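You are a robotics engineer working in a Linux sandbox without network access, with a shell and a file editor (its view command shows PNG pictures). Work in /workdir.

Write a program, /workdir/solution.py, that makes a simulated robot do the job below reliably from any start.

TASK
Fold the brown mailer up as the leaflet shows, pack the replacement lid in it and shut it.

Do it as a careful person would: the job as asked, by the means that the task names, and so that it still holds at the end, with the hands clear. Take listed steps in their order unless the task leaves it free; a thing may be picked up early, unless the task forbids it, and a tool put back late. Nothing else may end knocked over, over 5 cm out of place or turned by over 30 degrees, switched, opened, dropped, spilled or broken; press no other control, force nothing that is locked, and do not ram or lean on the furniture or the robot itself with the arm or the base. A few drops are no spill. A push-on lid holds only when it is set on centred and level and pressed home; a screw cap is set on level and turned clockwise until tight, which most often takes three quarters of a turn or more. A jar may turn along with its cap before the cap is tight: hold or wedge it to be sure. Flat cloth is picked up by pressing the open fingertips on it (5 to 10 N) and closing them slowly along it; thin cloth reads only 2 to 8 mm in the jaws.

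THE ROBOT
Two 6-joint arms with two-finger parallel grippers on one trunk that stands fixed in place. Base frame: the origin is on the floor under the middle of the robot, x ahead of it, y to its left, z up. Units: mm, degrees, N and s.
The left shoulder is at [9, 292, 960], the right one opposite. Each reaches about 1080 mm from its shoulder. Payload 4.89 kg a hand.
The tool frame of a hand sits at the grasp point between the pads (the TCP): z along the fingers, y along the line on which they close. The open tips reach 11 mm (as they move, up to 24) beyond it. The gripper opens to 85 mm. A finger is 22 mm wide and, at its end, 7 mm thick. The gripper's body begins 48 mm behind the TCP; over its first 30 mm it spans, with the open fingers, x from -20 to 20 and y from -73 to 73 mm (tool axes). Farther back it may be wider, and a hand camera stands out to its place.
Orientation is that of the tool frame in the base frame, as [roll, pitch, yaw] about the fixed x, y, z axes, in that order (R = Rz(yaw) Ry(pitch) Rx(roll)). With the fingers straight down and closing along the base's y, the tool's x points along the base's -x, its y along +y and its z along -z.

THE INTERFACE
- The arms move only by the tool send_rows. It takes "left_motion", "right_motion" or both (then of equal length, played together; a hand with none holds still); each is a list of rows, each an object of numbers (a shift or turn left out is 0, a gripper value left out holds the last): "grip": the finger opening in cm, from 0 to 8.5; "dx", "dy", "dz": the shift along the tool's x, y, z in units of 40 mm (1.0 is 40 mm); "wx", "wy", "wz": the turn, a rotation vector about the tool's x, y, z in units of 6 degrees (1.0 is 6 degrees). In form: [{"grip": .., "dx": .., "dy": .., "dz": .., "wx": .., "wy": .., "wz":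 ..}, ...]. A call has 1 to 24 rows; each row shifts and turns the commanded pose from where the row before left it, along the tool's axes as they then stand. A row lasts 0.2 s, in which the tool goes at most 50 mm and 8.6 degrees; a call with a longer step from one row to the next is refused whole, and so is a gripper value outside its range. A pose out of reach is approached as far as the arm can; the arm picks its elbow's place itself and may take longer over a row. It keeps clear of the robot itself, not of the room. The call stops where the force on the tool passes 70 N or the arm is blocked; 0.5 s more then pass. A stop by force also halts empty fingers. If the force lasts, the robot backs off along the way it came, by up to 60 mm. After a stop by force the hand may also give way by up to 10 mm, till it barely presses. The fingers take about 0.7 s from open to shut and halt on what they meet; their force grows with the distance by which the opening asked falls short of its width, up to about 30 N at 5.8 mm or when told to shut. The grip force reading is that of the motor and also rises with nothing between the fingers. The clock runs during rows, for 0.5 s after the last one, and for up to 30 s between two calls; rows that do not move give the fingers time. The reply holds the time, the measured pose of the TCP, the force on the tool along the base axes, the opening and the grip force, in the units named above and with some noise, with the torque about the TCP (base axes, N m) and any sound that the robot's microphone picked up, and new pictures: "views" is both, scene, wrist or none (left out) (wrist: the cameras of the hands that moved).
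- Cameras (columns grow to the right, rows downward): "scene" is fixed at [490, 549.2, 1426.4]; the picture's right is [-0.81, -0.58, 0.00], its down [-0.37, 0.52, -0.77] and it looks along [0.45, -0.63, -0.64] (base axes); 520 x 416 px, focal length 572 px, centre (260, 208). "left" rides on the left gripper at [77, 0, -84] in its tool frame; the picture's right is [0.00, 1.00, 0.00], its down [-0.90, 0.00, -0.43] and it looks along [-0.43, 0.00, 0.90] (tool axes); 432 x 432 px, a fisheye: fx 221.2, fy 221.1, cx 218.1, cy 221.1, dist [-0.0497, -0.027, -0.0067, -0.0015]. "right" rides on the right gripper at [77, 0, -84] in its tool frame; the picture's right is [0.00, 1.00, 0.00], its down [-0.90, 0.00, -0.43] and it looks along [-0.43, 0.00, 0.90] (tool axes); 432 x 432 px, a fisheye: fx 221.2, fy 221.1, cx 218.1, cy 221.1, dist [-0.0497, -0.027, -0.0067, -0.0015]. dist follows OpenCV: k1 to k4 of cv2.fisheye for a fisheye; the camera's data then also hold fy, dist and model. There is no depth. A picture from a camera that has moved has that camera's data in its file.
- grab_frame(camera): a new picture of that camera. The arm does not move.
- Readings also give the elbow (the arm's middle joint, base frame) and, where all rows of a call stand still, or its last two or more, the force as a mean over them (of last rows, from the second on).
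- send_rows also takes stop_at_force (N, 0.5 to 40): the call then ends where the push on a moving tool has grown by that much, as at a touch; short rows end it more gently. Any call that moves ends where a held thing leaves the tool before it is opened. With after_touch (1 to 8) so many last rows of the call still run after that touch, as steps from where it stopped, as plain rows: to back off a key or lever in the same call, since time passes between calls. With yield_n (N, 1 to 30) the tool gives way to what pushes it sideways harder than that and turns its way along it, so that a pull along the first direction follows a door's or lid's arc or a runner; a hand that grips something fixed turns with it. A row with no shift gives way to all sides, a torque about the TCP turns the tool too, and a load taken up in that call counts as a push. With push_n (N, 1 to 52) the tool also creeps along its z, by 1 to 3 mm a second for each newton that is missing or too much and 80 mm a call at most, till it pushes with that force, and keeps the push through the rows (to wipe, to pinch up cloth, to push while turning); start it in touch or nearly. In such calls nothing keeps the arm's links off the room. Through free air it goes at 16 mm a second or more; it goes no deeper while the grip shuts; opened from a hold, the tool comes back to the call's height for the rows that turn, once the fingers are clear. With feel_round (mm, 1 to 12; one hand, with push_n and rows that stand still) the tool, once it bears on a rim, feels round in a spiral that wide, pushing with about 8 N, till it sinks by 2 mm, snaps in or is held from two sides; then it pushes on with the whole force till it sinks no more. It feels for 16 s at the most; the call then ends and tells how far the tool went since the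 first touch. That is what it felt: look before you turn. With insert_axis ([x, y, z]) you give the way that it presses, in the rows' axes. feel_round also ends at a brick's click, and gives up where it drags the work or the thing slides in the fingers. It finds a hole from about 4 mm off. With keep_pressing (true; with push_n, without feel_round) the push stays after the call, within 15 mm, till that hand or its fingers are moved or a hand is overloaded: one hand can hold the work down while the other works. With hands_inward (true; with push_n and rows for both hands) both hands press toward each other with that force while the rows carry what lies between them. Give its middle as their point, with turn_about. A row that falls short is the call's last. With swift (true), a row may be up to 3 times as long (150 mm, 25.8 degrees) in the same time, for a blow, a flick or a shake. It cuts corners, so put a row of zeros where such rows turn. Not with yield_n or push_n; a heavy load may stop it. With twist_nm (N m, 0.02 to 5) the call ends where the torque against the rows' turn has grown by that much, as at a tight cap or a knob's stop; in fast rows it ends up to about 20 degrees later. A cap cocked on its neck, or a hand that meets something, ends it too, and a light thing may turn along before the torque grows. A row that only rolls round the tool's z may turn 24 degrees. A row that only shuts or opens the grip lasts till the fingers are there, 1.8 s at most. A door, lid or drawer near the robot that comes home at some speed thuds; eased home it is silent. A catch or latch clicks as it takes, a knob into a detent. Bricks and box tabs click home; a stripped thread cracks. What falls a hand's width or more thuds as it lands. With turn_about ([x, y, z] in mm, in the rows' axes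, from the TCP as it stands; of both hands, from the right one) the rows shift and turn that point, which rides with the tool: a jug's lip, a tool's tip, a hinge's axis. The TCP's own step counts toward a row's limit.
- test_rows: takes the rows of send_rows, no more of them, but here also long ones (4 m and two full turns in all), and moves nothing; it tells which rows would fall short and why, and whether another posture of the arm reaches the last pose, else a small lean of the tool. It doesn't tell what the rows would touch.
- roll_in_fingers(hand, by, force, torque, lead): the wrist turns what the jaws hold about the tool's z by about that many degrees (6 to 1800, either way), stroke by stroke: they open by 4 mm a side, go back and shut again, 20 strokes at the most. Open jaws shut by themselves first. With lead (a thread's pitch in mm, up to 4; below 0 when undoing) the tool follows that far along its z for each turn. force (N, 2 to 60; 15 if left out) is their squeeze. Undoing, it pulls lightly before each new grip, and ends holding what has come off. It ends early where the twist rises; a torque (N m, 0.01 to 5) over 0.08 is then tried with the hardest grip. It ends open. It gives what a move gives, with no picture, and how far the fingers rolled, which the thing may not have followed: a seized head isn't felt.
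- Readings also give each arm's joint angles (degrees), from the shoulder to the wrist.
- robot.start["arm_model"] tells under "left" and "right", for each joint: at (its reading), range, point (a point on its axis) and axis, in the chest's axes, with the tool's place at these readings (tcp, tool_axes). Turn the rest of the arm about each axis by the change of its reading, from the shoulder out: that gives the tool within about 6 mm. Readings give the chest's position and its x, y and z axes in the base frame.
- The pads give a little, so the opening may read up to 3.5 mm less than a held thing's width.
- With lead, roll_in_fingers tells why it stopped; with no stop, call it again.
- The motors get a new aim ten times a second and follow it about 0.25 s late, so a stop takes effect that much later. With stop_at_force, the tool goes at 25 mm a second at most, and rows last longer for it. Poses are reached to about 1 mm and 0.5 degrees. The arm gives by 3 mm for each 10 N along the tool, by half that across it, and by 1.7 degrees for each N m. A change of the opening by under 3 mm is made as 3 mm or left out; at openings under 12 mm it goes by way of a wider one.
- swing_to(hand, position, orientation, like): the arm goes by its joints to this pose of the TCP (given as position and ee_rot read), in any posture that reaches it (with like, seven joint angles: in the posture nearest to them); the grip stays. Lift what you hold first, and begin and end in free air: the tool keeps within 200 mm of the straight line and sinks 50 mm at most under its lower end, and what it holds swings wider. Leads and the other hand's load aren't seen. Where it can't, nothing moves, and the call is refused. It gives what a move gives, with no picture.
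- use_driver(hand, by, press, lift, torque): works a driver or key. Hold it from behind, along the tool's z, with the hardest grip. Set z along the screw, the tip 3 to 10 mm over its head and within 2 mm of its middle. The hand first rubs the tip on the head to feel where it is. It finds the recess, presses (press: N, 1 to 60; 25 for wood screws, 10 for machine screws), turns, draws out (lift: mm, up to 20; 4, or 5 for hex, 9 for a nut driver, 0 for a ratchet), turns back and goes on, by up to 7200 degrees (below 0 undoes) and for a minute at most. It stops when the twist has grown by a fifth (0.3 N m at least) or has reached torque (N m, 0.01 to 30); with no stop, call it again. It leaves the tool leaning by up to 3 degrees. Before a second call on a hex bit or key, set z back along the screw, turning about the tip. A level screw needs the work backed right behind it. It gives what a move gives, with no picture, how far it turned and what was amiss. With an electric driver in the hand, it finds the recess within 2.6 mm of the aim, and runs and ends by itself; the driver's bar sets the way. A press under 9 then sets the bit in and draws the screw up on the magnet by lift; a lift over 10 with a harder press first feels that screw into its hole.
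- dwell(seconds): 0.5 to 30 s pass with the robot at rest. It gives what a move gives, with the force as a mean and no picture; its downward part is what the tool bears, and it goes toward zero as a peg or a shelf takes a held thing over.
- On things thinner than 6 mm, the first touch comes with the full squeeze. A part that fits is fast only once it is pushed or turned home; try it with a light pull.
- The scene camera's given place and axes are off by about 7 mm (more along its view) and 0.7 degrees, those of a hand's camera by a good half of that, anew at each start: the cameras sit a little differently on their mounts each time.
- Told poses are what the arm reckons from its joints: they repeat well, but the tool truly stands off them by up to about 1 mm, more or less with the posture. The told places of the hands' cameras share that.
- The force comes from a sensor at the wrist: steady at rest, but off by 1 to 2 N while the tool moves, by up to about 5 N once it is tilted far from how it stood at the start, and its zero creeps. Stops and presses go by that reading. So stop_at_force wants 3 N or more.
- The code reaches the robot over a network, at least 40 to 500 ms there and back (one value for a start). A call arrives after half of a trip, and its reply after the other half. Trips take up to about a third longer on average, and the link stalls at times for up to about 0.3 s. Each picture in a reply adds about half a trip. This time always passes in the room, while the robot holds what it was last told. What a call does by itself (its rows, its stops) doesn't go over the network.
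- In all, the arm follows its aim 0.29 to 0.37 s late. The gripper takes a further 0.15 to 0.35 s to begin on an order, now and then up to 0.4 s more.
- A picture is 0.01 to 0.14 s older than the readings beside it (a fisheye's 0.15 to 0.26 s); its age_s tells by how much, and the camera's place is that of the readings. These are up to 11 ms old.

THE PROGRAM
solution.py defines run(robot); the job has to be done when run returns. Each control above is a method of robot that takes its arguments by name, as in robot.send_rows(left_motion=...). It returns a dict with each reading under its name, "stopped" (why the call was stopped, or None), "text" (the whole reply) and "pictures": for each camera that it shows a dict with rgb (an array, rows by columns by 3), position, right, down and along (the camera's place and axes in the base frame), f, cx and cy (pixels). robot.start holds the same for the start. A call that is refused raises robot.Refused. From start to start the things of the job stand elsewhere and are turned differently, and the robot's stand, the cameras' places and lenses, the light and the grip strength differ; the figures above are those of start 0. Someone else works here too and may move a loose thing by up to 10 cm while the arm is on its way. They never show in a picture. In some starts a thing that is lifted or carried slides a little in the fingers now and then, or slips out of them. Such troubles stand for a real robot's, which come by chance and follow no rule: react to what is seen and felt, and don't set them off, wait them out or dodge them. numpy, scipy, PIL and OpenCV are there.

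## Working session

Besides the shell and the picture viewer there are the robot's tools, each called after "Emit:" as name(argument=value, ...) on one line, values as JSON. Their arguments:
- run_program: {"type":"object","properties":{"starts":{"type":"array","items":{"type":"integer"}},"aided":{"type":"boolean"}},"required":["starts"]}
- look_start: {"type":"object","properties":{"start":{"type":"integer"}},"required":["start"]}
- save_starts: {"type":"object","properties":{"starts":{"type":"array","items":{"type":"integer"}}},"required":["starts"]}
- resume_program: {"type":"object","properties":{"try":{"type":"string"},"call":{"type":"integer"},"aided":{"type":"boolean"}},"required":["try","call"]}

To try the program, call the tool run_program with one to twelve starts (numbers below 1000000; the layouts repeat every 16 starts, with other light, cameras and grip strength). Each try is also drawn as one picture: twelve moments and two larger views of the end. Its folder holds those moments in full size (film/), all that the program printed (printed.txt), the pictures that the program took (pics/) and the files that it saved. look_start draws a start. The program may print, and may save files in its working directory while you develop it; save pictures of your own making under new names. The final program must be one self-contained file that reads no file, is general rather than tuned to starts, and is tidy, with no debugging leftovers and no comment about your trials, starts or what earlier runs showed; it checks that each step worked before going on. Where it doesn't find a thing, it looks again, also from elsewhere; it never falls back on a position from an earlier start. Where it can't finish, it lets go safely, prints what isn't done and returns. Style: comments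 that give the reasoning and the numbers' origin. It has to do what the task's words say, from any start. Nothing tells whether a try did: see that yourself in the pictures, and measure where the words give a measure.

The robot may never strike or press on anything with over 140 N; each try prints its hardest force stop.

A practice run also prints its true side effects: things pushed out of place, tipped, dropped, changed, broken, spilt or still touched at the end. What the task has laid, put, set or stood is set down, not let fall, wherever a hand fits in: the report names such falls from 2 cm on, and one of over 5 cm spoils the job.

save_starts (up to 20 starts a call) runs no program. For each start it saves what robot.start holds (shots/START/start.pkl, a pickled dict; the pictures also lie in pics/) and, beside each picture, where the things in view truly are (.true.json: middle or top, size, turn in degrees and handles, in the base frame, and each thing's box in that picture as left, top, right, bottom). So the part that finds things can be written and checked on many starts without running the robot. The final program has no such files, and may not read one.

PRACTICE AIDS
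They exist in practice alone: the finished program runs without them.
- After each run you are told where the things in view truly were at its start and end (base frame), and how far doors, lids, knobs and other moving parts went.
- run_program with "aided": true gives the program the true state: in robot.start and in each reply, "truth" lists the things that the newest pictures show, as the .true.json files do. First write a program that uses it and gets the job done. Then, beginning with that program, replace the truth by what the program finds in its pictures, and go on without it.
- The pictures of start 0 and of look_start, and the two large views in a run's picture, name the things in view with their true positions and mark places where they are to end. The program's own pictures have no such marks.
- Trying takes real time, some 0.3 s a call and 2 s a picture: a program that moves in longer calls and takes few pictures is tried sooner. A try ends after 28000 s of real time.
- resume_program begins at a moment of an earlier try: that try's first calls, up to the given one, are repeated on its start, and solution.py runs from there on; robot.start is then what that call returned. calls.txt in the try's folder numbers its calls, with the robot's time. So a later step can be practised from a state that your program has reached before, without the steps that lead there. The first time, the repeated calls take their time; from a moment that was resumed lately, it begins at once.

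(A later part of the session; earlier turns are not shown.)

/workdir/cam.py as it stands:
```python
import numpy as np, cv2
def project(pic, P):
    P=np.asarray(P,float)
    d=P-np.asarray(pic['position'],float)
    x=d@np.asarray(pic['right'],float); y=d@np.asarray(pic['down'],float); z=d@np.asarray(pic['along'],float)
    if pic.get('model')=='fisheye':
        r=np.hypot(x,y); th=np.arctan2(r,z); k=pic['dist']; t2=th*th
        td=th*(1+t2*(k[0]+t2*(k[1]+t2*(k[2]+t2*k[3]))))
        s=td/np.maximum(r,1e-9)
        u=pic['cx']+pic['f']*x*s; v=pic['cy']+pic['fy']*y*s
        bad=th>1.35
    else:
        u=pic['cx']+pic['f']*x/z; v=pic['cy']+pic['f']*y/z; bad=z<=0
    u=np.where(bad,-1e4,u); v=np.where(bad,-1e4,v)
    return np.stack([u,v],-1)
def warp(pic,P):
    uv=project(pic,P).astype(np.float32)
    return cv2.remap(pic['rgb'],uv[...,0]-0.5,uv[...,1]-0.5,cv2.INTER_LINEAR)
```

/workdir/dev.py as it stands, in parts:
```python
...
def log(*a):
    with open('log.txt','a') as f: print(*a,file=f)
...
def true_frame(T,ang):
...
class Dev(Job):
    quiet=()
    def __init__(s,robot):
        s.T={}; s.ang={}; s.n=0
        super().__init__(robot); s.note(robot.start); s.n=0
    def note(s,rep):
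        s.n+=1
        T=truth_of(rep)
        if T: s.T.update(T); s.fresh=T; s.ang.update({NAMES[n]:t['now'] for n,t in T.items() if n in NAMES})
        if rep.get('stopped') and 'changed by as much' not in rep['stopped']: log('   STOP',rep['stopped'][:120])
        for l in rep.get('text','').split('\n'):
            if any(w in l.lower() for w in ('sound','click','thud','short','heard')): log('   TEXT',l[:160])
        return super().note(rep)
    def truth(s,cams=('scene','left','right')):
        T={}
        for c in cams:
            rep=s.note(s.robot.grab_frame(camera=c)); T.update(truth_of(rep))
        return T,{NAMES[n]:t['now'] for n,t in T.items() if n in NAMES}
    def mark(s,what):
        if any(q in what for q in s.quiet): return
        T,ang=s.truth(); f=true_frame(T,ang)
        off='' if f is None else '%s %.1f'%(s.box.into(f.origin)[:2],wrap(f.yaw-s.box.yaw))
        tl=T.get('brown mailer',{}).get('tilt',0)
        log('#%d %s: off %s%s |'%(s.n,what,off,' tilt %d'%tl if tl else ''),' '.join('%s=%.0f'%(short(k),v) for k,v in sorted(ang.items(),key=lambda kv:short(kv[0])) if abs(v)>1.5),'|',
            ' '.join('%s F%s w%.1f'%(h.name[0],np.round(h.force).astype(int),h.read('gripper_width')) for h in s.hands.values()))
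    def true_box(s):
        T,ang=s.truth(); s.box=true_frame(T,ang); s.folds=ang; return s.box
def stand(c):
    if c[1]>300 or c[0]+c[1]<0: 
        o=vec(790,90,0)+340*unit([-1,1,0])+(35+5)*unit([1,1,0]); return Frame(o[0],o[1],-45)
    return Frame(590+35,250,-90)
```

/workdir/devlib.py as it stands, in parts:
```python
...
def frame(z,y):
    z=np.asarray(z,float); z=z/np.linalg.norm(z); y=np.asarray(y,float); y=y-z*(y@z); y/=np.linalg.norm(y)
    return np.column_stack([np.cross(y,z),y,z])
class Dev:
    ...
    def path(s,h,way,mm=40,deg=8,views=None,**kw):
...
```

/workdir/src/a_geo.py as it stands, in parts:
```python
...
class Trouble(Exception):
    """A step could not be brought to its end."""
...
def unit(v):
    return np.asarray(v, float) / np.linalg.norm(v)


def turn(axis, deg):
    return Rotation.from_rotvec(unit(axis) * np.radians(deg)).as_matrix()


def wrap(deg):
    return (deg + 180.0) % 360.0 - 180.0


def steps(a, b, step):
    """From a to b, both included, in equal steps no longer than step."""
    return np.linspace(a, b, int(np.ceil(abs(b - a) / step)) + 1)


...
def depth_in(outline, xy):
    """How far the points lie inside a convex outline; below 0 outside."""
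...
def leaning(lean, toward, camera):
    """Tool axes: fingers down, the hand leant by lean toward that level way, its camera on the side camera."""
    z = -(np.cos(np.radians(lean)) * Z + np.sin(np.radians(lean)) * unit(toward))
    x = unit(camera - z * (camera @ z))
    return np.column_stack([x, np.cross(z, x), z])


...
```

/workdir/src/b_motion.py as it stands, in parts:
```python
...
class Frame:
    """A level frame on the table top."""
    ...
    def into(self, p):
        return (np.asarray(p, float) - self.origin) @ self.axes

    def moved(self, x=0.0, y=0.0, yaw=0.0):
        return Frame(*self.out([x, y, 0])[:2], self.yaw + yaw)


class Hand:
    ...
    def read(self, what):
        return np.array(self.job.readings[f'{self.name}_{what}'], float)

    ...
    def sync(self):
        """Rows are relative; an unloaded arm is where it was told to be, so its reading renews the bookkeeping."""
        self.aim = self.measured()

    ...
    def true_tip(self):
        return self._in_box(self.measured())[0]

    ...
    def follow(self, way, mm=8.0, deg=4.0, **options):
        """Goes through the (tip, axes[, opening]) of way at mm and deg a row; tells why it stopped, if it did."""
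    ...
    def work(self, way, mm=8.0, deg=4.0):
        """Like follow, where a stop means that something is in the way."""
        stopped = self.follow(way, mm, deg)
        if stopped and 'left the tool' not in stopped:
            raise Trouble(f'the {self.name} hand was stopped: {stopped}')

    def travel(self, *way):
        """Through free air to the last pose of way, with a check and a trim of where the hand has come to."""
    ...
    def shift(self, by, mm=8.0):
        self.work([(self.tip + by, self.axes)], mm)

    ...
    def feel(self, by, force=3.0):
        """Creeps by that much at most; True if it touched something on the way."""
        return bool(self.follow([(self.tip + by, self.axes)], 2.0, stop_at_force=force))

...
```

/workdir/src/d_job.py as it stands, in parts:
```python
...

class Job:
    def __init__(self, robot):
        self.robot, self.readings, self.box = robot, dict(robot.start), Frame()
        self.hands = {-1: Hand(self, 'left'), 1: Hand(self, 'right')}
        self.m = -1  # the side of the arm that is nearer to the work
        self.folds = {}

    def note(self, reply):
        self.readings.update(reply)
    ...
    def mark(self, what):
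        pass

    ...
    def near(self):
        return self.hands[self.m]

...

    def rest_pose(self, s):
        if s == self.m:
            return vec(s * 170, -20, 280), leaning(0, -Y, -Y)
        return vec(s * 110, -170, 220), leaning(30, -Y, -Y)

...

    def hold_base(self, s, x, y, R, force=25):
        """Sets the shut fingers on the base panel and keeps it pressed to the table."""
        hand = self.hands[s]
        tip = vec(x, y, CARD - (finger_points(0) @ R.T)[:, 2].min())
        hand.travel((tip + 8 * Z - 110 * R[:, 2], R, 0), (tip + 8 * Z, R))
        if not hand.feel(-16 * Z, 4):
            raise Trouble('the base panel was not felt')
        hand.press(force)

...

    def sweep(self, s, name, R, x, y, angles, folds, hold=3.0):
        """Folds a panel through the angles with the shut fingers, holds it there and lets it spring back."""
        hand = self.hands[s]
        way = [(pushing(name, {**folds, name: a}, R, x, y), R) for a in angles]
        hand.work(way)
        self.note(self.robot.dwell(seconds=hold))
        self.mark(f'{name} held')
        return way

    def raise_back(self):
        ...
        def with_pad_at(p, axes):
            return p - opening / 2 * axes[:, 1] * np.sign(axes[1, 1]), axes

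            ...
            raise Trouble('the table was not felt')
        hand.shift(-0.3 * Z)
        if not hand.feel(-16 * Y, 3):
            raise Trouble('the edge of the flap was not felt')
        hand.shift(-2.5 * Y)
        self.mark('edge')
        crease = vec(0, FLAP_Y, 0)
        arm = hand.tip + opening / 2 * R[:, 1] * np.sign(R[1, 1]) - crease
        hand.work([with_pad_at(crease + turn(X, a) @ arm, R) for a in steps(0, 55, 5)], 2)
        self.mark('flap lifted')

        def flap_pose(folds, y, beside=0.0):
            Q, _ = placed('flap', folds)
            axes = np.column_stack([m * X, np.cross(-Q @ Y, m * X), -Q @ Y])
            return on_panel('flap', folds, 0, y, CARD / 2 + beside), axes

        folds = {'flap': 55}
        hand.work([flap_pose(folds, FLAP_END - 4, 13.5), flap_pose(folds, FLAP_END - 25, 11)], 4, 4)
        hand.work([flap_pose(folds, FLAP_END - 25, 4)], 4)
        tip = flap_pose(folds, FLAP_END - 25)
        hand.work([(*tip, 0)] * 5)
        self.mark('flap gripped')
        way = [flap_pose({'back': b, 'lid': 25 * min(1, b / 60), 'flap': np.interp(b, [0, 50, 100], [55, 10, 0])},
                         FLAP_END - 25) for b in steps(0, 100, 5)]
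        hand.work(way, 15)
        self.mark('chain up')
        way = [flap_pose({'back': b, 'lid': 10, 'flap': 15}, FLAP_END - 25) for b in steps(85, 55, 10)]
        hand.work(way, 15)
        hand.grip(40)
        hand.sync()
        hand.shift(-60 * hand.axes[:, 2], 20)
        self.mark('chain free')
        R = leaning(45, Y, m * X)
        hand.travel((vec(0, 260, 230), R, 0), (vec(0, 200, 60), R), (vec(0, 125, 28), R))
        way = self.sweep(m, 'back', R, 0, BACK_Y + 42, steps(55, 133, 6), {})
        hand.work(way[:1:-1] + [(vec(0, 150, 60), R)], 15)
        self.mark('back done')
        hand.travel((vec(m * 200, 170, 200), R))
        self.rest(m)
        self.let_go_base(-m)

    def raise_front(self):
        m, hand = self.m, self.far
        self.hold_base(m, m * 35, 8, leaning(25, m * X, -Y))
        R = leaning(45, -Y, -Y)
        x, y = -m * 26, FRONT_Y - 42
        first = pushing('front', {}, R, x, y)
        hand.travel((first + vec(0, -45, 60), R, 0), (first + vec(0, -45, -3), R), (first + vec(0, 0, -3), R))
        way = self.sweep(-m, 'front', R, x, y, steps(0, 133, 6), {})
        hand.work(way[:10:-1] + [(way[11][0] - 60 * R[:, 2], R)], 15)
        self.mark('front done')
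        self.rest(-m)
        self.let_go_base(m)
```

Emit:
run_program(starts=[8], aided=true)

```text
start 8: the program ran to its end; ended at 137 s after 114 calls; force stops 5, the hardest at 70 N; side effects: none; picture: runs/019_start8/film.png
truly, at the start (base frame, mm): brown mailer middle [469.0, 646.0, 741.0], turned -37.0 degrees; replacement lid middle [594.0, 353.0, 756.0], turned 47.0 degrees; brown mailer inside top [471.0, 649.0, 743.0], turned -37.0 degrees; brown mailer left inner wall middle [320.0, 759.0, 741.0], turned to 0.0 degrees (shut 90.0, open 0.0); brown mailer left wall top middle [345.0, 739.0, 741.0], turned to 0.0 degrees (shut 90.0, open 0.0); brown mailer left outer wall middle [371.0, 720.0, 741.0], turned to -0.0 degrees (shut 90.0, open 0.0); brown mailer left back ear middle [428.0, 783.0, 741.0], turned to 0.0 degrees (shut 90.0, open 0.0); brown mailer left front ear middle [326.0, 648.0, 741.0], turned to -0.0 degrees (shut 90.0, open 0.0); brown mailer left lid wing middle [489.0, 844.0, 741.0], turned to 0.0 degrees (shut 90.0, open 0.0); brown mailer back wall middle [520.0, 715.0, 741.0], turned to -0.0 degrees (shut 90.0, open 0.0); brown mailer front wall middle [417.0, 578.0, 741.0], turned to 0.0 degrees (shut 90.0, open 0.0); brown mailer lid middle [571.0, 781.0, 741.0], turned to -0.0 degrees (shut 90.0, open 0.0); brown mailer tuck flap middle [619.0, 845.0, 741.0], turned to -0.0 degrees (shut 90.0, open 0.0); brown mailer right back ear middle [611.0, 644.0, 741.0], turned to 0.0 degrees (shut 90.0, open 0.0); brown mailer right outer wall middle [566.0, 572.0, 741.0], turned to -0.0 degrees (shut 90.0, open 0.0)
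truly, at the end (base frame, mm): brown mailer middle [487.0, 634.0, 742.0], turned -30.0 degrees; replacement lid middle [594.0, 353.0, 756.0], turned 47.0 degrees; brown mailer inside top [489.0, 638.0, 743.0], turned -30.0 degrees; brown mailer back wall middle [531.0, 708.0, 741.0], turned to 0.0 degrees (shut 90.0, open 0.0); brown mailer front wall middle [444.0, 561.0, 742.0], turned to 0.6 degrees (shut 90.0, open 0.0); brown mailer left outer wall middle [382.0, 696.0, 742.0], turned to 0.2 degrees (shut 90.0, open 0.0); brown mailer left back ear middle [431.0, 765.0, 742.0], turned to 0.9 degrees (shut 90.0, open 0.0); brown mailer left front ear middle [346.0, 620.0, 742.0], turned to 0.5 degrees (shut 90.0, open 0.0); brown mailer left wall top middle [354.0, 712.0, 742.0], turned to -0.0 degrees (shut 90.0, open 0.0); brown mailer right outer wall middle [593.0, 572.0, 742.0], turned to 0.0 degrees (shut 90.0, open 0.0); brown mailer right back ear middle [629.0, 649.0, 742.0], turned to 0.7 degrees (shut 90.0, open 0.0); brown mailer left inner wall middle [326.0, 728.0, 742.0], turned to 0.0 degrees (shut 90.0, open 0.0); brown mailer right front ear middle [544.0, 503.0, 742.0], turned to 0.5 degrees (shut 90.0, open 0.0); brown mailer lid middle [573.0, 780.0, 742.0], turned to 0.0 degrees (shut 90.0, open 0.0); brown mailer right wall top middle [621.0, 556.0, 742.0], turned to 0.1 degrees (shut 90.0, open 0.0); brown mailer left lid wing middle [484.0, 833.0, 742.0], turned to 0.4 degrees (shut 90.0, open 0.0)
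truly, parts that move: brown mailer left inner wall turns from 90 (shut) to 0 (open) degrees: 0 at the start, 0 to 0.1 on the way, 0 at the end; brown mailer left wall top turns from 90 (shut) to 0 (open) degrees: 0 at the start, 0 to 0.1 on the way, -0 at the end; brown mailer left outer wall turns from 90 (shut) to 0 (open) degrees: -0 at the start, -0 to 0.5 on the way, 0.2 at the end; brown mailer left back ear turns from 90 (shut) to 0 (open) degrees: 0 at the start, 0 to 1 on the way, 0.9 at the end; brown mailer left front ear turns from 90 (shut) to 0 (open) degrees: -0 at the start, -0 to 0.6 on the way, 0.5 at the end; brown mailer left lid wing turns from 90 (shut) to 0 (open) degrees: 0 at the start, 0 to 0.4 on the way, 0.4 at the end; brown mailer back wall turns from 90 (shut) to 0 (open) degrees: -0 at the start, -0 to 0.2 on the way, 0 at the end; brown mailer front wall turns from 90 (shut) to 0 (open) degrees: 0 at the start, 0 to 0.6 on the way, 0.6 at the end
```

```bash
cd /workdir && ./lastlog 250 | grep -v STOP
```

```text
/workdir/runs/019_start8/
85 3 0 10 [1. 0. 0.] F0 [-0.7 -1.5  7.4] F [-3.5 -0.5  6.6] w 85.8 moved [27.1 -0.9] 4.0
85 8 0 10 [-1. -0. -0.] F0 [-1.4 -4.8 19.4] F [ 0.8 -1.5  1.8] w 85.8 moved [-18.3   1.4] -0.9
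85 14 0 10 [1. 0. 0.] F0 [-2.1 -4.1 32. ] F [-0.4 -2.2  4.1] w 85.8 moved [5.2 1.1] 0.2
85 8 0 10 [-0. -1. -0.] F0 [-0.8 -4.4 19.8] F [ 0.   2.7 11.7] w 85.8 moved [  0.3 -49.8] 0.4
85 8 0 30 [1. 0. 0.] F0 [-0.9 -4.1 21.4] F [-6.7 -2.7 18.4] w 85.8 moved [34.7  2.1] 1.3
85 8 0 3 [-1. -0. -0.] F0 [-2.  -5.5 20.7] F [ 0.8 -1.3  2.4] w 85.8 moved [-5.7  1.5] -0.1
60 8 0 10 [1. 0. 0.] F0 [ 0.2 -3.8 18.8] F [-7.2 -2.2 17.3] w 62.3 moved [25.4  1.4] 0.6
60 14 0 10 [-1. -0. -0.] F0 [-1.1 -5.5 31.1] F [-0.4 -0.6  3.7] w 64.4 moved [-3.4  0.5] -0.2
30 8 0 10 [1. 0. 0.] F0 [-1.1 -3.6 19.6] F [-0.6 -1.4  2.8] w 31.1 moved [14.6  2.2] 0.4
85 8 15 10 [-1. -0. -0.] F0 [-0.9 -0.8 17.7] F [ 5.7  0.1 14.9] w 85.8 moved [-30.2   0.6] -1.4
85 8 15 10 [0. 1. 0.] F0 [-1.4 -1.5 16.6] F [ 0.8 -4.5  7.1] w 85.8 moved [-0.6 40.8] 0.7
85 1 0 10 [-1. -0. -0.] F0 [-0.4 -0.   1.9] F [ 1.5 -0.7  2.9] w 85.0 moved [-19.    1.2] -0.7
0 5 0 10 [1. 0. 0.] F0 [-0.5 -1.8 12.2] F [-5.6 -0.7 12. ] w 0.0 moved [29.7  0.5] 3.4
0 5 30 10 [-1. -0. -0.] F0 [ 0.6 -0.2 10.5] F [ 6.5 -1.3 11. ] w 0.0 moved [-36.7   2.8] -0.9
```

```bash
cd /workdir
./lastlog 250 | grep STOP | cut -c1-130; cat runs/019_start8/printed.txt | head
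```

```text
   STOP stopped in row 6 (left hand): the force on the tool passed its limit at 70 N (the readings are from after the stop); the
   STOP stopped in row 4 (left hand): the force on the tool passed its limit at 70 N (the readings are from after the stop); the
   STOP stopped in row 4 (left hand): the held thing left the tool; the commanded pose is now the measured one
   STOP stopped in row 4 (left hand): the held thing left the tool; the commanded pose is now the measured one
   STOP stopped in row 7 (left hand): the force on the tool passed its limit at 70 N (the readings are from after the stop); the
   STOP stopped in row 4 (left hand): the held thing left the tool; the commanded pose is now the measured one
   STOP stopped in row 4 (left hand): the force on the tool passed its limit at 70 N (the readings are from after the stop); the
   STOP stopped in row 6 (left hand): the force on the tool passed its limit at 70 N (the readings are from after the stop); the
   STOP stopped in row 4 (left hand): the held thing left the tool; the commanded pose is now the measured one
   STOP stopped in row 4 (left hand): the held thing left the tool; the commanded pose is now the measured one
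```

```bash
cd /workdir && cat > solution.py <<'EOF'
import sys
sys.path.insert(0,'/workdir')
from dev import *
def run(robot):
    j=Dev(robot); j.true_box(); h=j.near
    def loc():
        T,ang=j.truth(('left',)); f=true_frame(T,ang); return f
    for edge,w,lean,push,d,a in (((-143,80),14,5,2,(60,0),0),((-143,80),14,5,2,(-60,0),0),((-143,80),14,5,2,(0,-50),0),((-143,80),14,5,2,(0,50),0),
            ((-143,80),14,5,2,(-50,-50),15),((-143,80),14,5,2,(50,0),-15),((-143,80),14,5,2,(0,0),15),((-143,80),14,5,0,(0,0),-15),((-143,80),14,5,5,(0,0),15),
            ((-214.7,0),14,5,2,(0,60),-15),((-214.7,0),14,5,2,(-50,0),0),((-214.7,0),14,3,2,(50,0),0),((-214.7,0),8,8,2,(-50,0),0)):
        R=leaning(lean,-X,-Y); P=vec(*edge,3)
        h.travel((P+30*Z,R,w),(P+5*Z,R)); h.feel(-12*Z,3); h.shift(-push*Z); F0=h.force; p=h.tip; d=vec(*d,0)
        h.follow([(p+d*f,turn(Z,a*f+1e-9)@R) for f in steps(0,1,0.2)],10); F=h.force; q=j.box.out(P)
        h.follow([(h.tip+20*Z,h.axes)]); h.sync(); h.follow([(h.tip+120*Z,h.axes)],40); f=loc()
        log(edge,w,lean,push,d,a,'F0',F0,'F',F,'z %.1f'%p[2],'moved',(j.box.into(f.out(P))-P)[:2],'%.1f'%(f.yaw-j.box.yaw)); j.box=f
EOF
```

```text
(no output)
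```

Emit:
run_program(starts=[4], aided=true)

```text
start 4: the program ran to its end; ended at 148 s after 113 calls; force stops 0; side effects: none; picture: runs/020_start4/film.png
truly, at the start (base frame, mm): brown mailer middle [565.0, 548.0, 741.0], turned -54.0 degrees; brown mailer inside top [568.0, 551.0, 743.0], turned -54.0 degrees; brown mailer left front ear middle [430.0, 592.0, 741.0], turned to -0.0 degrees (shut 90.0, open 0.0); brown mailer left outer wall middle [494.0, 648.0, 741.0], turned to -0.0 degrees (shut 90.0, open 0.0); brown mailer left wall top middle [475.0, 674.0, 741.0], turned to 0.0 degrees (shut 90.0, open 0.0); brown mailer front wall middle [496.0, 499.0, 741.0], turned to 0.0 degrees (shut 90.0, open 0.0); brown mailer left inner wall middle [456.0, 700.0, 741.0], turned to 0.0 degrees (shut 90.0, open 0.0); brown mailer left back ear middle [567.0, 691.0, 741.0], turned to 0.0 degrees (shut 90.0, open 0.0); brown mailer back wall middle [635.0, 598.0, 741.0], turned to -0.0 degrees (shut 90.0, open 0.0); brown mailer right front ear middle [564.0, 406.0, 741.0], turned to -0.0 degrees (shut 90.0, open 0.0); brown mailer right outer wall middle [636.0, 449.0, 741.0], turned to -0.0 degrees (shut 90.0, open 0.0); brown mailer left lid wing middle [643.0, 731.0, 741.0], turned to 0.0 degrees (shut 90.0, open 0.0); brown mailer right wall top middle [655.0, 422.0, 741.0], turned to 0.0 degrees (shut 90.0, open 0.0); brown mailer right back ear middle [700.0, 504.0, 741.0], turned to 0.0 degrees (shut 90.0, open 0.0); brown mailer lid middle [703.0, 647.0, 741.0], turned to -0.0 degrees (shut 90.0, open 0.0); brown mailer right inner wall middle [674.0, 396.0, 741.0], turned to 0.0 degrees (shut 90.0, open 0.0)
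truly, at the end (base frame, mm): brown mailer middle [571.0, 527.0, 742.0], turned -59.0 degrees; replacement lid middle [840.0, 288.0, 756.0], turned -168.0 degrees; brown mailer inside top [574.0, 529.0, 743.0], turned -59.0 degrees; brown mailer left inner wall middle [474.0, 686.0, 742.0], turned to -0.0 degrees (shut 90.0, open 0.0); brown mailer left wall top middle [490.0, 659.0, 742.0], turned to -0.0 degrees (shut 90.0, open 0.0); brown mailer left outer wall middle [507.0, 632.0, 742.0], turned to 0.0 degrees (shut 90.0, open 0.0); brown mailer left front ear middle [439.0, 581.0, 742.0], turned to 0.0 degrees (shut 90.0, open 0.0); brown mailer left back ear middle [583.0, 669.0, 742.0], turned to 0.1 degrees (shut 90.0, open 0.0); brown mailer left lid wing middle [663.0, 704.0, 742.0], turned to 0.1 degrees (shut 90.0, open 0.0); brown mailer front wall middle [498.0, 483.0, 742.0], turned to 0.0 degrees (shut 90.0, open 0.0); brown mailer back wall middle [644.0, 571.0, 742.0], turned to -0.0 degrees (shut 90.0, open 0.0); brown mailer lid middle [715.0, 615.0, 742.0], turned to 0.0 degrees (shut 90.0, open 0.0); leaflet middle [801.0, 847.0, 873.0], turned -40.0 degrees; brown mailer tuck flap middle [784.0, 656.0, 742.0], turned to -0.0 degrees (shut 90.0, open 0.0); brown mailer right outer wall middle [634.0, 422.0, 742.0], turned to -0.0 degrees (shut 90.0, open 0.0); brown mailer right front ear middle [558.0, 385.0, 742.0], turned to 0.0 degrees (shut 90.0, open 0.0)
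truly, parts that move: brown mailer left front ear turns from 90 (shut) to 0 (open) degrees: -0 at the start, -0 to -0 on the way, 0 at the end; brown mailer left outer wall turns from 90 (shut) to 0 (open) degrees: -0 at the start, -0 to -0 on the way, 0 at the end; brown mailer left wall top turns from 90 (shut) to 0 (open) degrees: 0 at the start, 0 to 0 on the way, -0 at the end; brown mailer front wall turns from 90 (shut) to 0 (open) degrees: 0 at the start, 0 to 0 on the way, 0 at the end; brown mailer left inner wall turns from 90 (shut) to 0 (open) degrees: 0 at the start, 0 to 0 on the way, -0 at the end; brown mailer left back ear turns from 90 (shut) to 0 (open) degrees: 0 at the start, -0.2 to 0.1 on the way, 0.1 at the end; brown mailer back wall turns from 90 (shut) to 0 (open) degrees: -0 at the start, -0.1 to -0 on the way, -0 at the end; brown mailer right front ear turns from 90 (shut) to 0 (open) degrees: -0 at the start, -0 to -0 on the way, 0 at the end
```

```bash
cd /workdir && ./lastlog 200
```

```text
/workdir/runs/020_start4/
(-143, 80) 14 5 2 [60.  0.  0.] 0 F0 [ 0.5 -2.3  5.4] F [-3.3  0.2  4.6] z 0.7 moved [52.7  0.9] -0.4
(-143, 80) 14 5 2 [-60.   0.   0.] 0 F0 [-0.2 -1.   5.6] F [2.7 1.2 6.1] z 0.7 moved [-50.4   0.9] -0.2
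(-143, 80) 14 5 2 [  0. -50.   0.] 0 F0 [-0.7 -1.   5.1] F [-0.3  2.8  4.7] z 0.7 moved [ -1.  -42.9] 6.6
(-143, 80) 14 5 2 [ 0. 50.  0.] 0 F0 [-0.7 -0.7  5.5] F [-0.9 -3.4  5.8] z 0.6 moved [ 0.4 41.6] -4.1
(-143, 80) 14 5 2 [-50. -50.   0.] 15 F0 [-0.3 -0.5  5.1] F [0.5 1.9 2.7] z 0.6 moved [-33.5 -36.1] 9.6
(-143, 80) 14 5 2 [50.  0.  0.] -15 F0 [-0.5 -1.   5.4] F [-3.9  0.6  7. ] z 0.7 moved [42.3  1.4] -8.2
(-143, 80) 14 5 2 [0. 0. 0.] 15 F0 [0.3 0.  5.1] F [-0.3 -1.2  5. ] z 0.8 moved [0.  0.5] 0.2
(-143, 80) 14 5 0 [0. 0. 0.] -15 F0 [-0.1 -0.4  0.8] F [-0.4  0.1  0.9] z 2.6 moved [-0.3 -0.4] -0.0
(-143, 80) 14 5 5 [0. 0. 0.] 15 F0 [-0.8 -2.4 11.7] F [ 0.7 -4.4 13.1] z -2.3 moved [-0.1  0.3] 0.3
(-214.7, 0) 14 5 2 [ 0. 60.  0.] -15 F0 [-0.5 -0.9  5. ] F [-1.  -3.2  7. ] z 0.5 moved [-0.8 41.4] -8.1
(-214.7, 0) 14 5 2 [-50.   0.   0.] 0 F0 [-0.1 -0.7  5.9] F [ 1.6 -0.3  2. ] z 0.8 moved [-14.3   0.9] -0.7
(-214.7, 0) 14 3 2 [50.  0.  0.] 0 F0 [-0.5 -0.5  5. ] F [-3.2 -0.8  7. ] z 1.0 moved [42.3 -2.1] 1.2
(-214.7, 0) 8 8 2 [-50.   0.   0.] 0 F0 [-0.4 -1.   4.9] F [1.  0.2 1.9] z 0.7 moved [-14.    1.1] -0.6
```

```bash
cd /workdir
cat > src/b2_push.py <<'EOF'


# ---------------------------------------------------------------- sliding the flat blank

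def _sheet():
    """A 6 mm grid of points on the flat blank."""
    grid = np.mgrid[-219:220:6, -117:280:6].reshape(2, -1).T.astype(float)
    return grid[np.max([depth_in(p[3], grid) for p in PANELS.values()], 0) > -1]


SHEET = _sheet()
MIDDLE = SHEET.mean(0)  # centre of weight, and so of the table's friction
SPREAD = np.linalg.norm(SHEET - MIDDLE, axis=1).mean()  # friction's mean lever about that centre

# Places on straight edges where a fingertip has room: x, y and the heading of the inward normal (right half).
_EDGES = [(0, FLAP_END, 270), (38, FLAP_END, 270), (108, 208.9, 251), (131.6, 182, 180), (143, 82, 180),
          (190, 52.1, 268), (214.7, 0, 180), (190, -52.1, 92), (143, -82, 180), (72, -114.8, 90), (30, -114.8, 90)]
EDGES = _EDGES + [(-x, y, 180 - a) for x, y, a in _EDGES[1:]]


def heading(deg):
    return np.stack([np.cos(np.radians(deg)), np.sin(np.radians(deg))], -1)


def carried(pose, xy):
    """Points xy of a body at the level pose (x, y, yaw); both broadcast."""
    c, s = np.moveaxis(heading(pose[..., 2]), -1, 0)
    return np.stack([pose[..., 0] + c * xy[..., 0] - s * xy[..., 1], pose[..., 1] + s * xy[..., 0] + c * xy[..., 1]], -1)


def chained(pose, step):
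    return np.concatenate([carried(pose, step), (pose[..., 2] + step[..., 2])[..., None]], -1)


def slide(edge, skew, length):
    """The blank's step when a fingertip that sticks to an edge pushes it that far, skew degrees off the normal.

    Sliding friction lets a body shift along the force and spin by the torque over SPREAD squared.
    """
    lever, force = vec(*edge[:2]) - MIDDLE, heading(edge[2] + skew)
    spin = (lever[0] * force[1] - lever[1] * force[0]) / SPREAD ** 2 + 1e-9
    angle = spin * length / np.linalg.norm(force + spin * vec(-lever[1], lever[0]))
    pivot = MIDDLE + vec(-force[1], force[0]) / spin
    return np.append(pivot - carried(vec(0, 0, np.degrees(angle)), pivot), np.degrees(angle))


# Skews stay well inside the 20 degrees at which a fingertip slips on card.
PUSHES = [(e, k, n) for e in EDGES for k in (-11, 0, 11) for n in (2, 4, 6, 9, 13, 18, 25, 35, 50, 70, 95, 125, 160)]
PUSH_STEPS = np.array([[slide(e, k, n * part) for part in (0.5, 1)] for e, k, n in PUSHES])
PUSH_POINTS = np.array([e[:2] for e, _, _ in PUSHES], float)
RIM = np.array([p for panel in PANELS.values() for p in panel[3] if not (abs(p[0]) < 100 and abs(p[1]) < 100)], float)


def off_goal(pose):
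    """Distance from the working place; along the table's edge it matters least."""
    return np.sqrt((pose[..., 0] / 5) ** 2 + pose[..., 1] ** 2 + (2.7 * pose[..., 2]) ** 2)


def gap_to_blank(pose, point):
    """Distance from a point to the flat blank at each pose."""
    back = np.concatenate([np.zeros_like(pose[..., :2]), -pose[..., 2:]], -1)
    local = carried(back, point - pose[..., :2])
    return np.linalg.norm(local[..., None, :] - RIM, axis=-1).min(-1)


def plan_push(pose, allowed):
    """The first of the up to three pushes that end nearest to the pose (0, 0, 0); allowed(pose) masks PUSHES."""
    best, beam = (np.inf, None), [(pose, None, 0.0)]
    for _ in range(3):
        found = []
        for start, first, spent in beam:
            ends = chained(start, PUSH_STEPS[:, 1])
            # A push is worth about 2 mm, and a tenth of its way goes wrong.
            cost = spent + 2 + 0.02 * np.array([n for _, _, n in PUSHES])
            total = np.where(allowed(start), off_goal(ends) + cost, np.inf)
            for edge in np.split(np.arange(len(PUSHES)), len(EDGES)):
                for i in edge[np.argsort(total[edge])[:3]]:
                    if np.isfinite(total[i]):
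                        found.append((total[i], ends[i], i if first is None else first, cost[i]))
        found.sort(key=lambda f: f[0])
        if found and found[0][0] < best[0]:
            best = (found[0][0], found[0][2])
        beam = [f[1:] for f in found[:60]]
    return best[1]
EOF
python3 - <<'EOF'
import re
s=open('/workdir/src/d_job.py').read()
a=s.index("    def rest_pose"); b=s.index("    def hold_base")
s=s[:a]+'''    def arm_base(self, s):
        """The place of the arm's first, upright axis."""
        return vec(*self.robot.start['arm_model'][self.hands[s].name]['point'][0][:2], TABLE)

    def reach(self, s, point):
        return np.linalg.norm(np.asarray(point)[..., :2] - self.arm_base(s)[:2], axis=-1)

    def toward_arm(self, s, point):
        return unit((self.box.into(self.arm_base(s)) - point) * [1, 1, 0])

    def rest(self, s):
        """Takes a hand up and out of the other's way."""
        base = self.box.into(self.arm_base(s))
        way = unit(self.box.into(self.bench.origin) - base)
        place = base + (500 * turn(Z, -35 * s) @ way if s == self.m else 560 * way)
        self.hands[s].travel((place + 280 * Z, leaning(0, Y, self.toward_arm(s, place))))

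    # ------------------------------------------------------------ bringing the blank to the table's edge

    def place_blank(self):
        """Pushes the blank by its edges until it lies at the bench frame."""
        bases = {s: self.bench.into(self.arm_base(s))[:2] for s in self.hands}
        deepest, pusher = None, self.m
        for _ in range(22):
            pose = vec(*self.bench.into(self.box.origin)[:2], wrap(self.box.yaw - self.bench.yaw))
            self.mark(f'push from {pose}')
            if abs(pose[0]) < 22 and abs(pose[1]) + 2.4 * abs(pose[2]) < 5.5:
                return
            item = self.bench.into(self.item.origin)[:2]
            # The leaflet stands somewhere behind: the blank goes no deeper than it has lain.
            deepest = deepest or max(carried(pose, RIM)[:, 1].max(), FLAP_END + 50) + 8
            room = min(65.0, gap_to_blank(pose, item) - 3)

            def fingers(start):
                return carried(start, PUSH_POINTS), carried(chained(start, PUSH_STEPS[:, 1]), PUSH_POINTS)

            def reaches(s, start):
                far = np.linalg.norm(np.array(fingers(start)) - bases[s], axis=-1)
                return (far.min(0) > 340) & (far.max(0) < 900)

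            def allowed(start):
                poses, (first, last) = chained(start, PUSH_STEPS), fingers(start)
                fine = (carried(poses[..., None, :], RIM)[..., 1].max(-1) < deepest)
                fine &= carried(poses, MIDDLE)[..., 1] > 25 - BENCH_DEPTH + 35
                fine &= gap_to_blank(poses, item) > room
                on_or_off = (first[:, 1] > 15 - BENCH_DEPTH) | (last[:, 1] < -25 - BENCH_DEPTH)
                return (fine.all(-1) & on_or_off & (np.linalg.norm(first - item, axis=-1) > 80)
                        & (reaches(1, start) | reaches(-1, start)))

            i = plan_push(pose, allowed)
            if i is None:
                break
            if not reaches(pusher, pose)[i] or (pusher != self.m and reaches(self.m, pose)[i]):
                self.rest(pusher)
                pusher = -pusher
            self.push_blank(pusher, *PUSHES[i])
            self.find_flat_blank(pusher)
        raise Trouble('the blank could not be slid to the edge of the table')

    def push_blank(self, s, edge, skew, length):
        hand, point, inward = self.hands[s], vec(*edge[:2], 0.4), vec(*heading(edge[2]), 0)
        # One of the shut fingers' four flat sides faces the edge: the one that leaves the camera toward the arm.
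        k = max(range(4), key=lambda k: turn(Z, 90 * k) @ inward @ self.toward_arm(s, point))
        R = leaning(0, Y, turn(Z, 90 * k) @ inward)
        tip = point - inward * (6.5 if k % 2 else 11)
        start = tip - 9 * inward
        hand.travel((start + 110 * Z, R, 0), (start + 12 * Z, R))
        if hand.feel(-11 * Z, 3) and hand.true_tip[2] > 1.8:
            hand.shift(110 * Z, 30)  # it has come down on the blank, which is not where it was
            return
        way = [(tip, R)]
        for n in steps(0, length, 12)[1:]:
            step = slide(edge, skew, n)
            way.append((np.append(carried(step, tip), tip[2]), turn(Z, step[2]) @ R))
        hand.work(way, 8, 3)
        end, R = way[-1]
        clear = end - 5 * turn(Z, step[2]) @ inward
        hand.work([(clear, R), (clear + 110 * Z, R)], 30)

    # ------------------------------------------------------------ the replacement lid

    def take_item(self, s, lean):
        """Takes the lid by its round wall, across its lever, and lifts it."""
        hand = self.hands[s]
        middle = self.box.into(self.item.origin)
        lever = turn(Z, self.item.yaw - self.box.yaw) @ X
        ways = [turn(Z, a) @ self.toward_arm(s, middle) for a in (0, 15, -15, 30, -30, 45, -45)]
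        way = next(w for w in ways if abs(w @ lever) > 0.6)
        R = leaning(lean, way, way)
        tip = middle + (3 + 11 * np.sin(np.radians(lean))) * Z - way * 8 * np.tan(np.radians(lean))
        hand.travel((tip + 100 * Z, R, 85), (tip, R))
        hand.work([(tip, R, ITEM_WIDTH - 7)] * 6)
        width = float(hand.read('gripper_width'))
        self.mark(f'item gripped {width}')
        held = R.T @ (middle - tip), R.T
        hand.shift(110 * Z, 20)
        return held

    def put_item(self, s, held, place, R):
        hand = self.hands[s]
        tip = place - R @ held[0]
        hand.work([(tip + 110 * Z, R)], 25, 6)
        hand.travel((tip + 7 * Z, R))
        hand.feel(-14 * Z, 3)
        hand.work([(hand.tip, R, ITEM_WIDTH + 14)] * 5)
        hand.sync()
        hand.shift(-120 * R[:, 2], 25)

    def park_item(self):
        """Sets the lid aside if it lies where the blank has to go."""
        pose = vec(*self.bench.into(self.box.origin)[:2], wrap(self.box.yaw - self.bench.yaw))
        item = self.bench.into(self.item.origin)[:2]
        gaps = gap_to_blank(np.outer(steps(0, 1, 0.1), pose), item)
        if gaps[0] > 100 and gaps.min() > gaps[-1] - 1:
            return
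        if gaps.min() > 100:
            return
        held = self.take_item(self.m, 0)
        place = self.box.into(self.bench.out([-self.m * 250, 225, 0]))
        self.put_item(self.m, held, place, self.near.axes)
        self.find_item(self.m)

    # ------------------------------------------------------------ folding

'''+s[b:]
a=s.index("        folds = {'flap': 55}"); b=s.index("        self.mark('flap gripped')")
s=s[:a]+'''        hand.work([with_pad_at(vec(0, FLAP_END - 5, 48), R), with_pad_at(vec(0, FLAP_END + 20, 48), R)], 6)
        self.mark('flap free')
        folds = {'flap': 50}
        tip, R = flap_pose(folds, FLAP_END - 25)
        opening = 40.0
        hand.travel((*with_pad_at(vec(0, FLAP_END + 25, 12), R), opening))
        hand.work([with_pad_at(vec(0, 258, 9), R), flap_pose(folds, FLAP_END - 25, 18.5)], 5)
        self.mark('under flap')
        hand.work([flap_pose(folds, FLAP_END - 25, 8) + (19,), flap_pose(folds, FLAP_END - 25, 3)], 3)
        hand.work([(tip, R, 0)] * 5)
'''+s[b:]
s=s.replace("[55, 10, 0]","[50, 10, 0]").replace("steps(0, 55, 5)], 2)","steps(0, 60, 5)], 2)").replace("hold=3.0","hold=9.0").replace("steps(55, 133, 6)","steps(55, 135, 6)").replace("steps(0, 133, 6)","steps(0, 135, 6)")
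s=s.replace("class Job:","""BENCH_DEPTH = 35.0  # the base's middle lies this far behind the table's edge, so that 22 mm of the side walls overhang
ITEM_WIDTH = 59.0


class Job:""")
open('/workdir/src/d_job.py','w').write(s)
s=open('/workdir/dev.py').read()
s=s.replace("def stand(c):","""    def find_flat_blank(s,h): s.true_box()
    def find_box(s,*a): s.true_box()
    def find_item(s,h):
        s.truth(); t=s.T['replacement lid']; s.item=Frame(*t['centre'][:2],t['yaw']); s.item=s.item.moved(-7*ITEMSIGN)
    def setup(s):
        s.true_box(); s.bench=stand(s.box.origin)
        if 'replacement lid' in s.T: s.find_item(0)
ITEMSIGN=1
def stand(c):""").replace("quiet=()","quiet=()\n    brief=('push from',)").replace("        T,ang=s.truth(); f=true_frame(T,ang)\n        off","        if any(q in what for q in s.brief): return log('#%d'%s.n,what)\n        T,ang=s.truth(); f=true_frame(T,ang)\n        off")
open('/workdir/dev.py','w').write(s)
EOF
cat > t3.py <<'EOF'
from dev import *
from cam import *
print(MIDDLE,SPREAD,len(PUSHES),len(RIM))
o=pickle.load(open('runs/016_start3/looks.pkl','rb'))
ims=[]
for k in (9,10):
  for z in (740,760,772):
    U,V=np.meshgrid(np.arange(-60,60,1/3),np.arange(60,-60,-1/3))
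    P=np.array([691,350,z])+np.stack([U,V,0*U],-1)@turn(Z,157).T
    w=warp(o[k][0],P); w[180,::3]=255,0,0; w[::3,180]=255,0,0; ims.append(w)
cv2.imwrite('my/a.png',np.vstack([np.hstack(ims[:3]),np.hstack(ims[3:])])[...,::-1])
EOF
python3 t3.py
```

```text
[ 0.  55.9] 132.05785820187728 819 74
```

View /workdir/my/a.png

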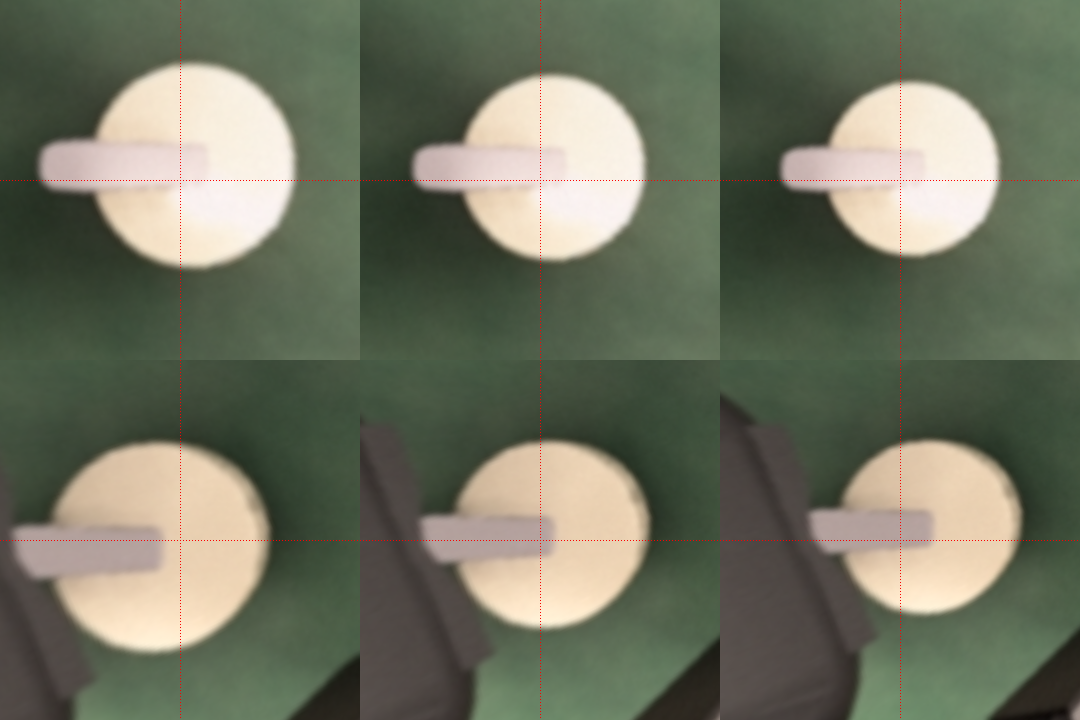

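```bash
cd /workdir && python3 - <<'EOF'
s=open('/workdir/src/b2_push.py').read()
a=s.index("RIM = "); b=s.index("def off_goal")
s=s[:a]+"\n\n"+s[b:]
a=s.index("def _sheet"); b=s.index("MIDDLE =")
s=s[:a]+'''def depth_in_blank(xy):
    return np.max([depth_in(panel[3], xy) for panel in PANELS.values()], 0)


def outline_points(step):
    """Points about step apart on the flat blank's outer edge, and the outward normals there."""
    points, normals = [], []
    for panel in PANELS.values():
        corners = np.array(panel[3], float)
        for a, b in zip(corners, np.roll(corners, -1, 0)):
            n = max(1, round(np.linalg.norm(b - a) / step))
            out = unit((b - a)[::-1] * [1, -1])
            out *= np.sign(out @ (a - corners.mean(0)))
            for p in a + np.outer((np.arange(n) + 0.5) / n, b - a):
                if depth_in_blank(p + 5 * out) < -1:
                    points.append(p)
                    normals.append(out)
    return np.array(points), np.array(normals)


RIM = outline_points(25)[0]
SHEET = np.mgrid[-219:220:6, -117:280:6].reshape(2, -1).T.astype(float)
SHEET = SHEET[depth_in_blank(SHEET) > -1]
'''+s[b:]
s=s.replace("\n\n\n\n","\n\n\n")
open('/workdir/src/b2_push.py','w').write(s)
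EOF
sed -i 's/^ITEMSIGN=1/ITEMSIGN=-1/' dev.py
cat > solution.py <<'EOF'
import sys,time
sys.path.insert(0,'/workdir')
from dev import *
def run(robot):
    j=Dev(robot); j.setup()
    try:
        j.rest(1); j.rest(-1); j.find_item(0)
        j.park_item(); j.place_blank()
        j.rest(-1); j.rest(1); j.mark('placed')
        j.raise_back(); j.true_box(); j.raise_front(); j.mark('end')
    except Trouble as e: log('TROUBLE',e); j.mark('trouble')
EOF
python3 -c "
from dev import *
import time
print(len(RIM)); t=time.time(); print(PUSHES[plan_push(vec(-200,130,30),lambda p:np.ones(len(PUSHES),bool))],time.time()-t)"
```

```text
65
((0, 276.0, 270), 11, 160) 0.03307366371154785
```

Emit:
run_program(starts=[3], aided=true)

```text
start 3: the program ran to its end; ended at 271 s after 194 calls; force stops 0; side effects: none; picture: runs/021_start3/film.png
truly, at the start (base frame, mm): brown mailer middle [598.0, 566.0, 741.0], turned 8.0 degrees; replacement lid middle [691.0, 350.0, 756.0], turned 157.0 degrees; brown mailer inside top [597.0, 570.0, 743.0], turned 8.0 degrees; brown mailer left wall top middle [444.0, 544.0, 741.0], turned to 0.0 degrees (shut 90.0, open 0.0); brown mailer left outer wall middle [476.0, 549.0, 741.0], turned to -0.0 degrees (shut 90.0, open 0.0); brown mailer left inner wall middle [413.0, 540.0, 741.0], turned to 0.0 degrees (shut 90.0, open 0.0); brown mailer left back ear middle [472.0, 633.0, 741.0], turned to 0.0 degrees (shut 90.0, open 0.0); brown mailer left front ear middle [496.0, 467.0, 741.0], turned to -0.0 degrees (shut 90.0, open 0.0); brown mailer back wall middle [586.0, 651.0, 741.0], turned to -0.0 degrees (shut 90.0, open 0.0); brown mailer left lid wing middle [471.0, 720.0, 741.0], turned to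 0.0 degrees (shut 90.0, open 0.0); brown mailer front wall middle [610.0, 482.0, 741.0], turned to 0.0 degrees (shut 90.0, open 0.0); brown mailer lid middle [574.0, 734.0, 741.0], turned to -0.0 degrees (shut 90.0, open 0.0); brown mailer right outer wall middle [719.0, 584.0, 741.0], turned to -0.0 degrees (shut 90.0, open 0.0); brown mailer right back ear middle [699.0, 666.0, 741.0], turned to 0.0 degrees (shut 90.0, open 0.0); brown mailer tuck flap middle [562.0, 814.0, 741.0], turned to -0.0 degrees (shut 90.0, open 0.0); brown mailer right front ear middle [723.0, 499.0, 741.0], turned to -0.0 degrees (shut 90.0, open 0.0)
truly, at the end (base frame, mm): brown mailer middle [572.0, 366.0, 741.0], turned -44.0 degrees; replacement lid middle [920.0, 339.0, 756.0], turned 163.0 degrees; brown mailer inside top [575.0, 369.0, 743.0], turned -44.0 degrees; brown mailer left lid wing middle [555.0, 496.0, 853.0], turned to 0.0 degrees (shut 90.0, open 0.0); brown mailer tuck flap middle [634.0, 430.0, 931.0], turned to 15.7 degrees (shut 90.0, open 0.0); brown mailer left back ear middle [534.0, 492.0, 768.0], turned to 0.0 degrees (shut 90.0, open 0.0); brown mailer lid middle [629.0, 424.0, 852.0], turned to 4.1 degrees (shut 90.0, open 0.0); brown mailer left inner wall middle [438.0, 496.0, 742.0], turned to 0.0 degrees (shut 90.0, open 0.0); brown mailer left wall top middle [461.0, 474.0, 742.0], turned to 0.0 degrees (shut 90.0, open 0.0); brown mailer left outer wall middle [484.0, 451.0, 742.0], turned to 0.0 degrees (shut 90.0, open 0.0); brown mailer left front ear middle [447.0, 402.0, 769.0], turned to -0.1 degrees (shut 90.0, open 0.0); brown mailer back wall middle [617.0, 412.0, 770.0], turned to 75.4 degrees (shut 90.0, open 0.0); brown mailer right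 lid wing middle [703.0, 352.0, 853.0], turned to -0.0 degrees (shut 90.0, open 0.0); brown mailer right front ear middle [611.0, 241.0, 769.0], turned to -0.1 degrees (shut 90.0, open 0.0); brown mailer front wall middle [529.0, 321.0, 770.0], turned to 78.8 degrees (shut 90.0, open 0.0)
truly, parts that move: brown mailer left wall top turns from 90 (shut) to 0 (open) degrees: 0 at the start, 0 to 0 on the way, 0 at the end; brown mailer left outer wall turns from 90 (shut) to 0 (open) degrees: -0 at the start, -0 to 0.1 on the way, 0 at the end; brown mailer left inner wall turns from 90 (shut) to 0 (open) degrees: 0 at the start, 0 to 0 on the way, 0 at the end; brown mailer left back ear turns from 90 (shut) to 0 (open) degrees: 0 at the start, 0 to 0.1 on the way, 0 at the end; brown mailer left front ear turns from 90 (shut) to 0 (open) degrees: -0 at the start, -0.1 to -0 on the way, -0.1 at the end; brown mailer back wall turns from 90 (shut) to 0 (open) degrees: -0 at the start, -0.1 to 132.4 on the way, 75.4 at the end; brown mailer left lid wing turns from 90 (shut) to 0 (open) degrees: 0 at the start, 0 to 0 on the way, 0 at the end; brown mailer front wall turns from 90 (shut) to 0 (open) degrees: 0 at the start, 0 to 133.9 on the way, 78.8 at the end
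```

```bash
cd /workdir && ./lastlog 220
```

```text
/workdir/runs/021_start3/
#22 item gripped 58.8: off [0. 0.] 0.0 |  | l F[0 0 0] w58.8 r F[ 0  0 -1] w85.2
#34 push from [-132.8  160.9   53.2]
#45 push from [-70.4  97.5  41.7]
#56 push from [-41.5  51.8  24.5]
#66 push from [-43.4  15.8   7.1]
#75 push from [-0.7 17.9  3.3]
#85 push from [-9.5 -0.2  0.7]
#94 placed: off [0.1 0.1] 0.0 |  | l F[0 0 0] w0.0 r F[-1  0  0] w85.2
#110 edge: off [-0.2  0.6] -0.0 |  | l F[1 6 0] w31.2 r F[ 2 -6 24] w0.0
#115 flap lifted: off [-0.5 -0. ] 0.0 | flap=15 | l F[0 0 0] w30.0 r F[ 2 -8 24] w0.0
#119 flap free: off [-0.5  0.1] 0.0 | flap=15 | l F[0 0 0] w30.0 r F[ 2 -8 25] w0.0
#124 under flap: off [-0.4  0.2] 0.1 | back=5 flap=21 lid=4 | l F[0 1 1] w40.0 r F[ 1 -7 24] w0.0
#129 flap gripped: off [-0.3  1.6] 0.1 | flap=44 lid=4 | l F[ 1 -8  2] w3.2 r F[ 1 -2 24] w0.0
#134 chain up: off [-0.4 -1.1] -0.4 tilt 6 | back=105 flap=4 lid=11 | l F[-3  1 -1] w2.9 r F[ 1 -3 24] w0.0
#140 chain free: off [-0.2  1.7] 0.0 | back=48 flap=16 lid=6 | l F[0 1 0] w40.0 r F[ 1 -2 24] w0.0
   TEXT left hand out of reach, approached as far as the arm can: row 5 (row 5: joint 3 at its end (1 is at the shoulder); short by 6.0 mm and 1.0 degrees)
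#149 back held: off [-0.1  1.7] 0.0 | back=132 flap=16 | l F[-1  6  4] w0.0 r F[ 1 -5 25] w0.0
#153 back done: off [-0.1  1.6] 0.0 | back=76 flap=16 lid=4 | l F[0 1 1] w0.0 r F[ 2 -4 26] w0.0
#180 front held: off [0.2 0.4] 0.1 | back=76 front=134 lid=4 | l F[-2  0 23] w0.0 r F[ 0 -4  0] w0.0
#184 front done: off [0.3 0.5] 0.1 | back=76 front=79 lid=4 | l F[-2  0 25] w0.0 r F[ 1 -1 -1] w0.0
#194 end: off [0.4 0.1] 0.1 | back=75 flap=16 front=79 lid=4 | l F[0 0 0] w0.0 r F[0 0 0] w0.0
```

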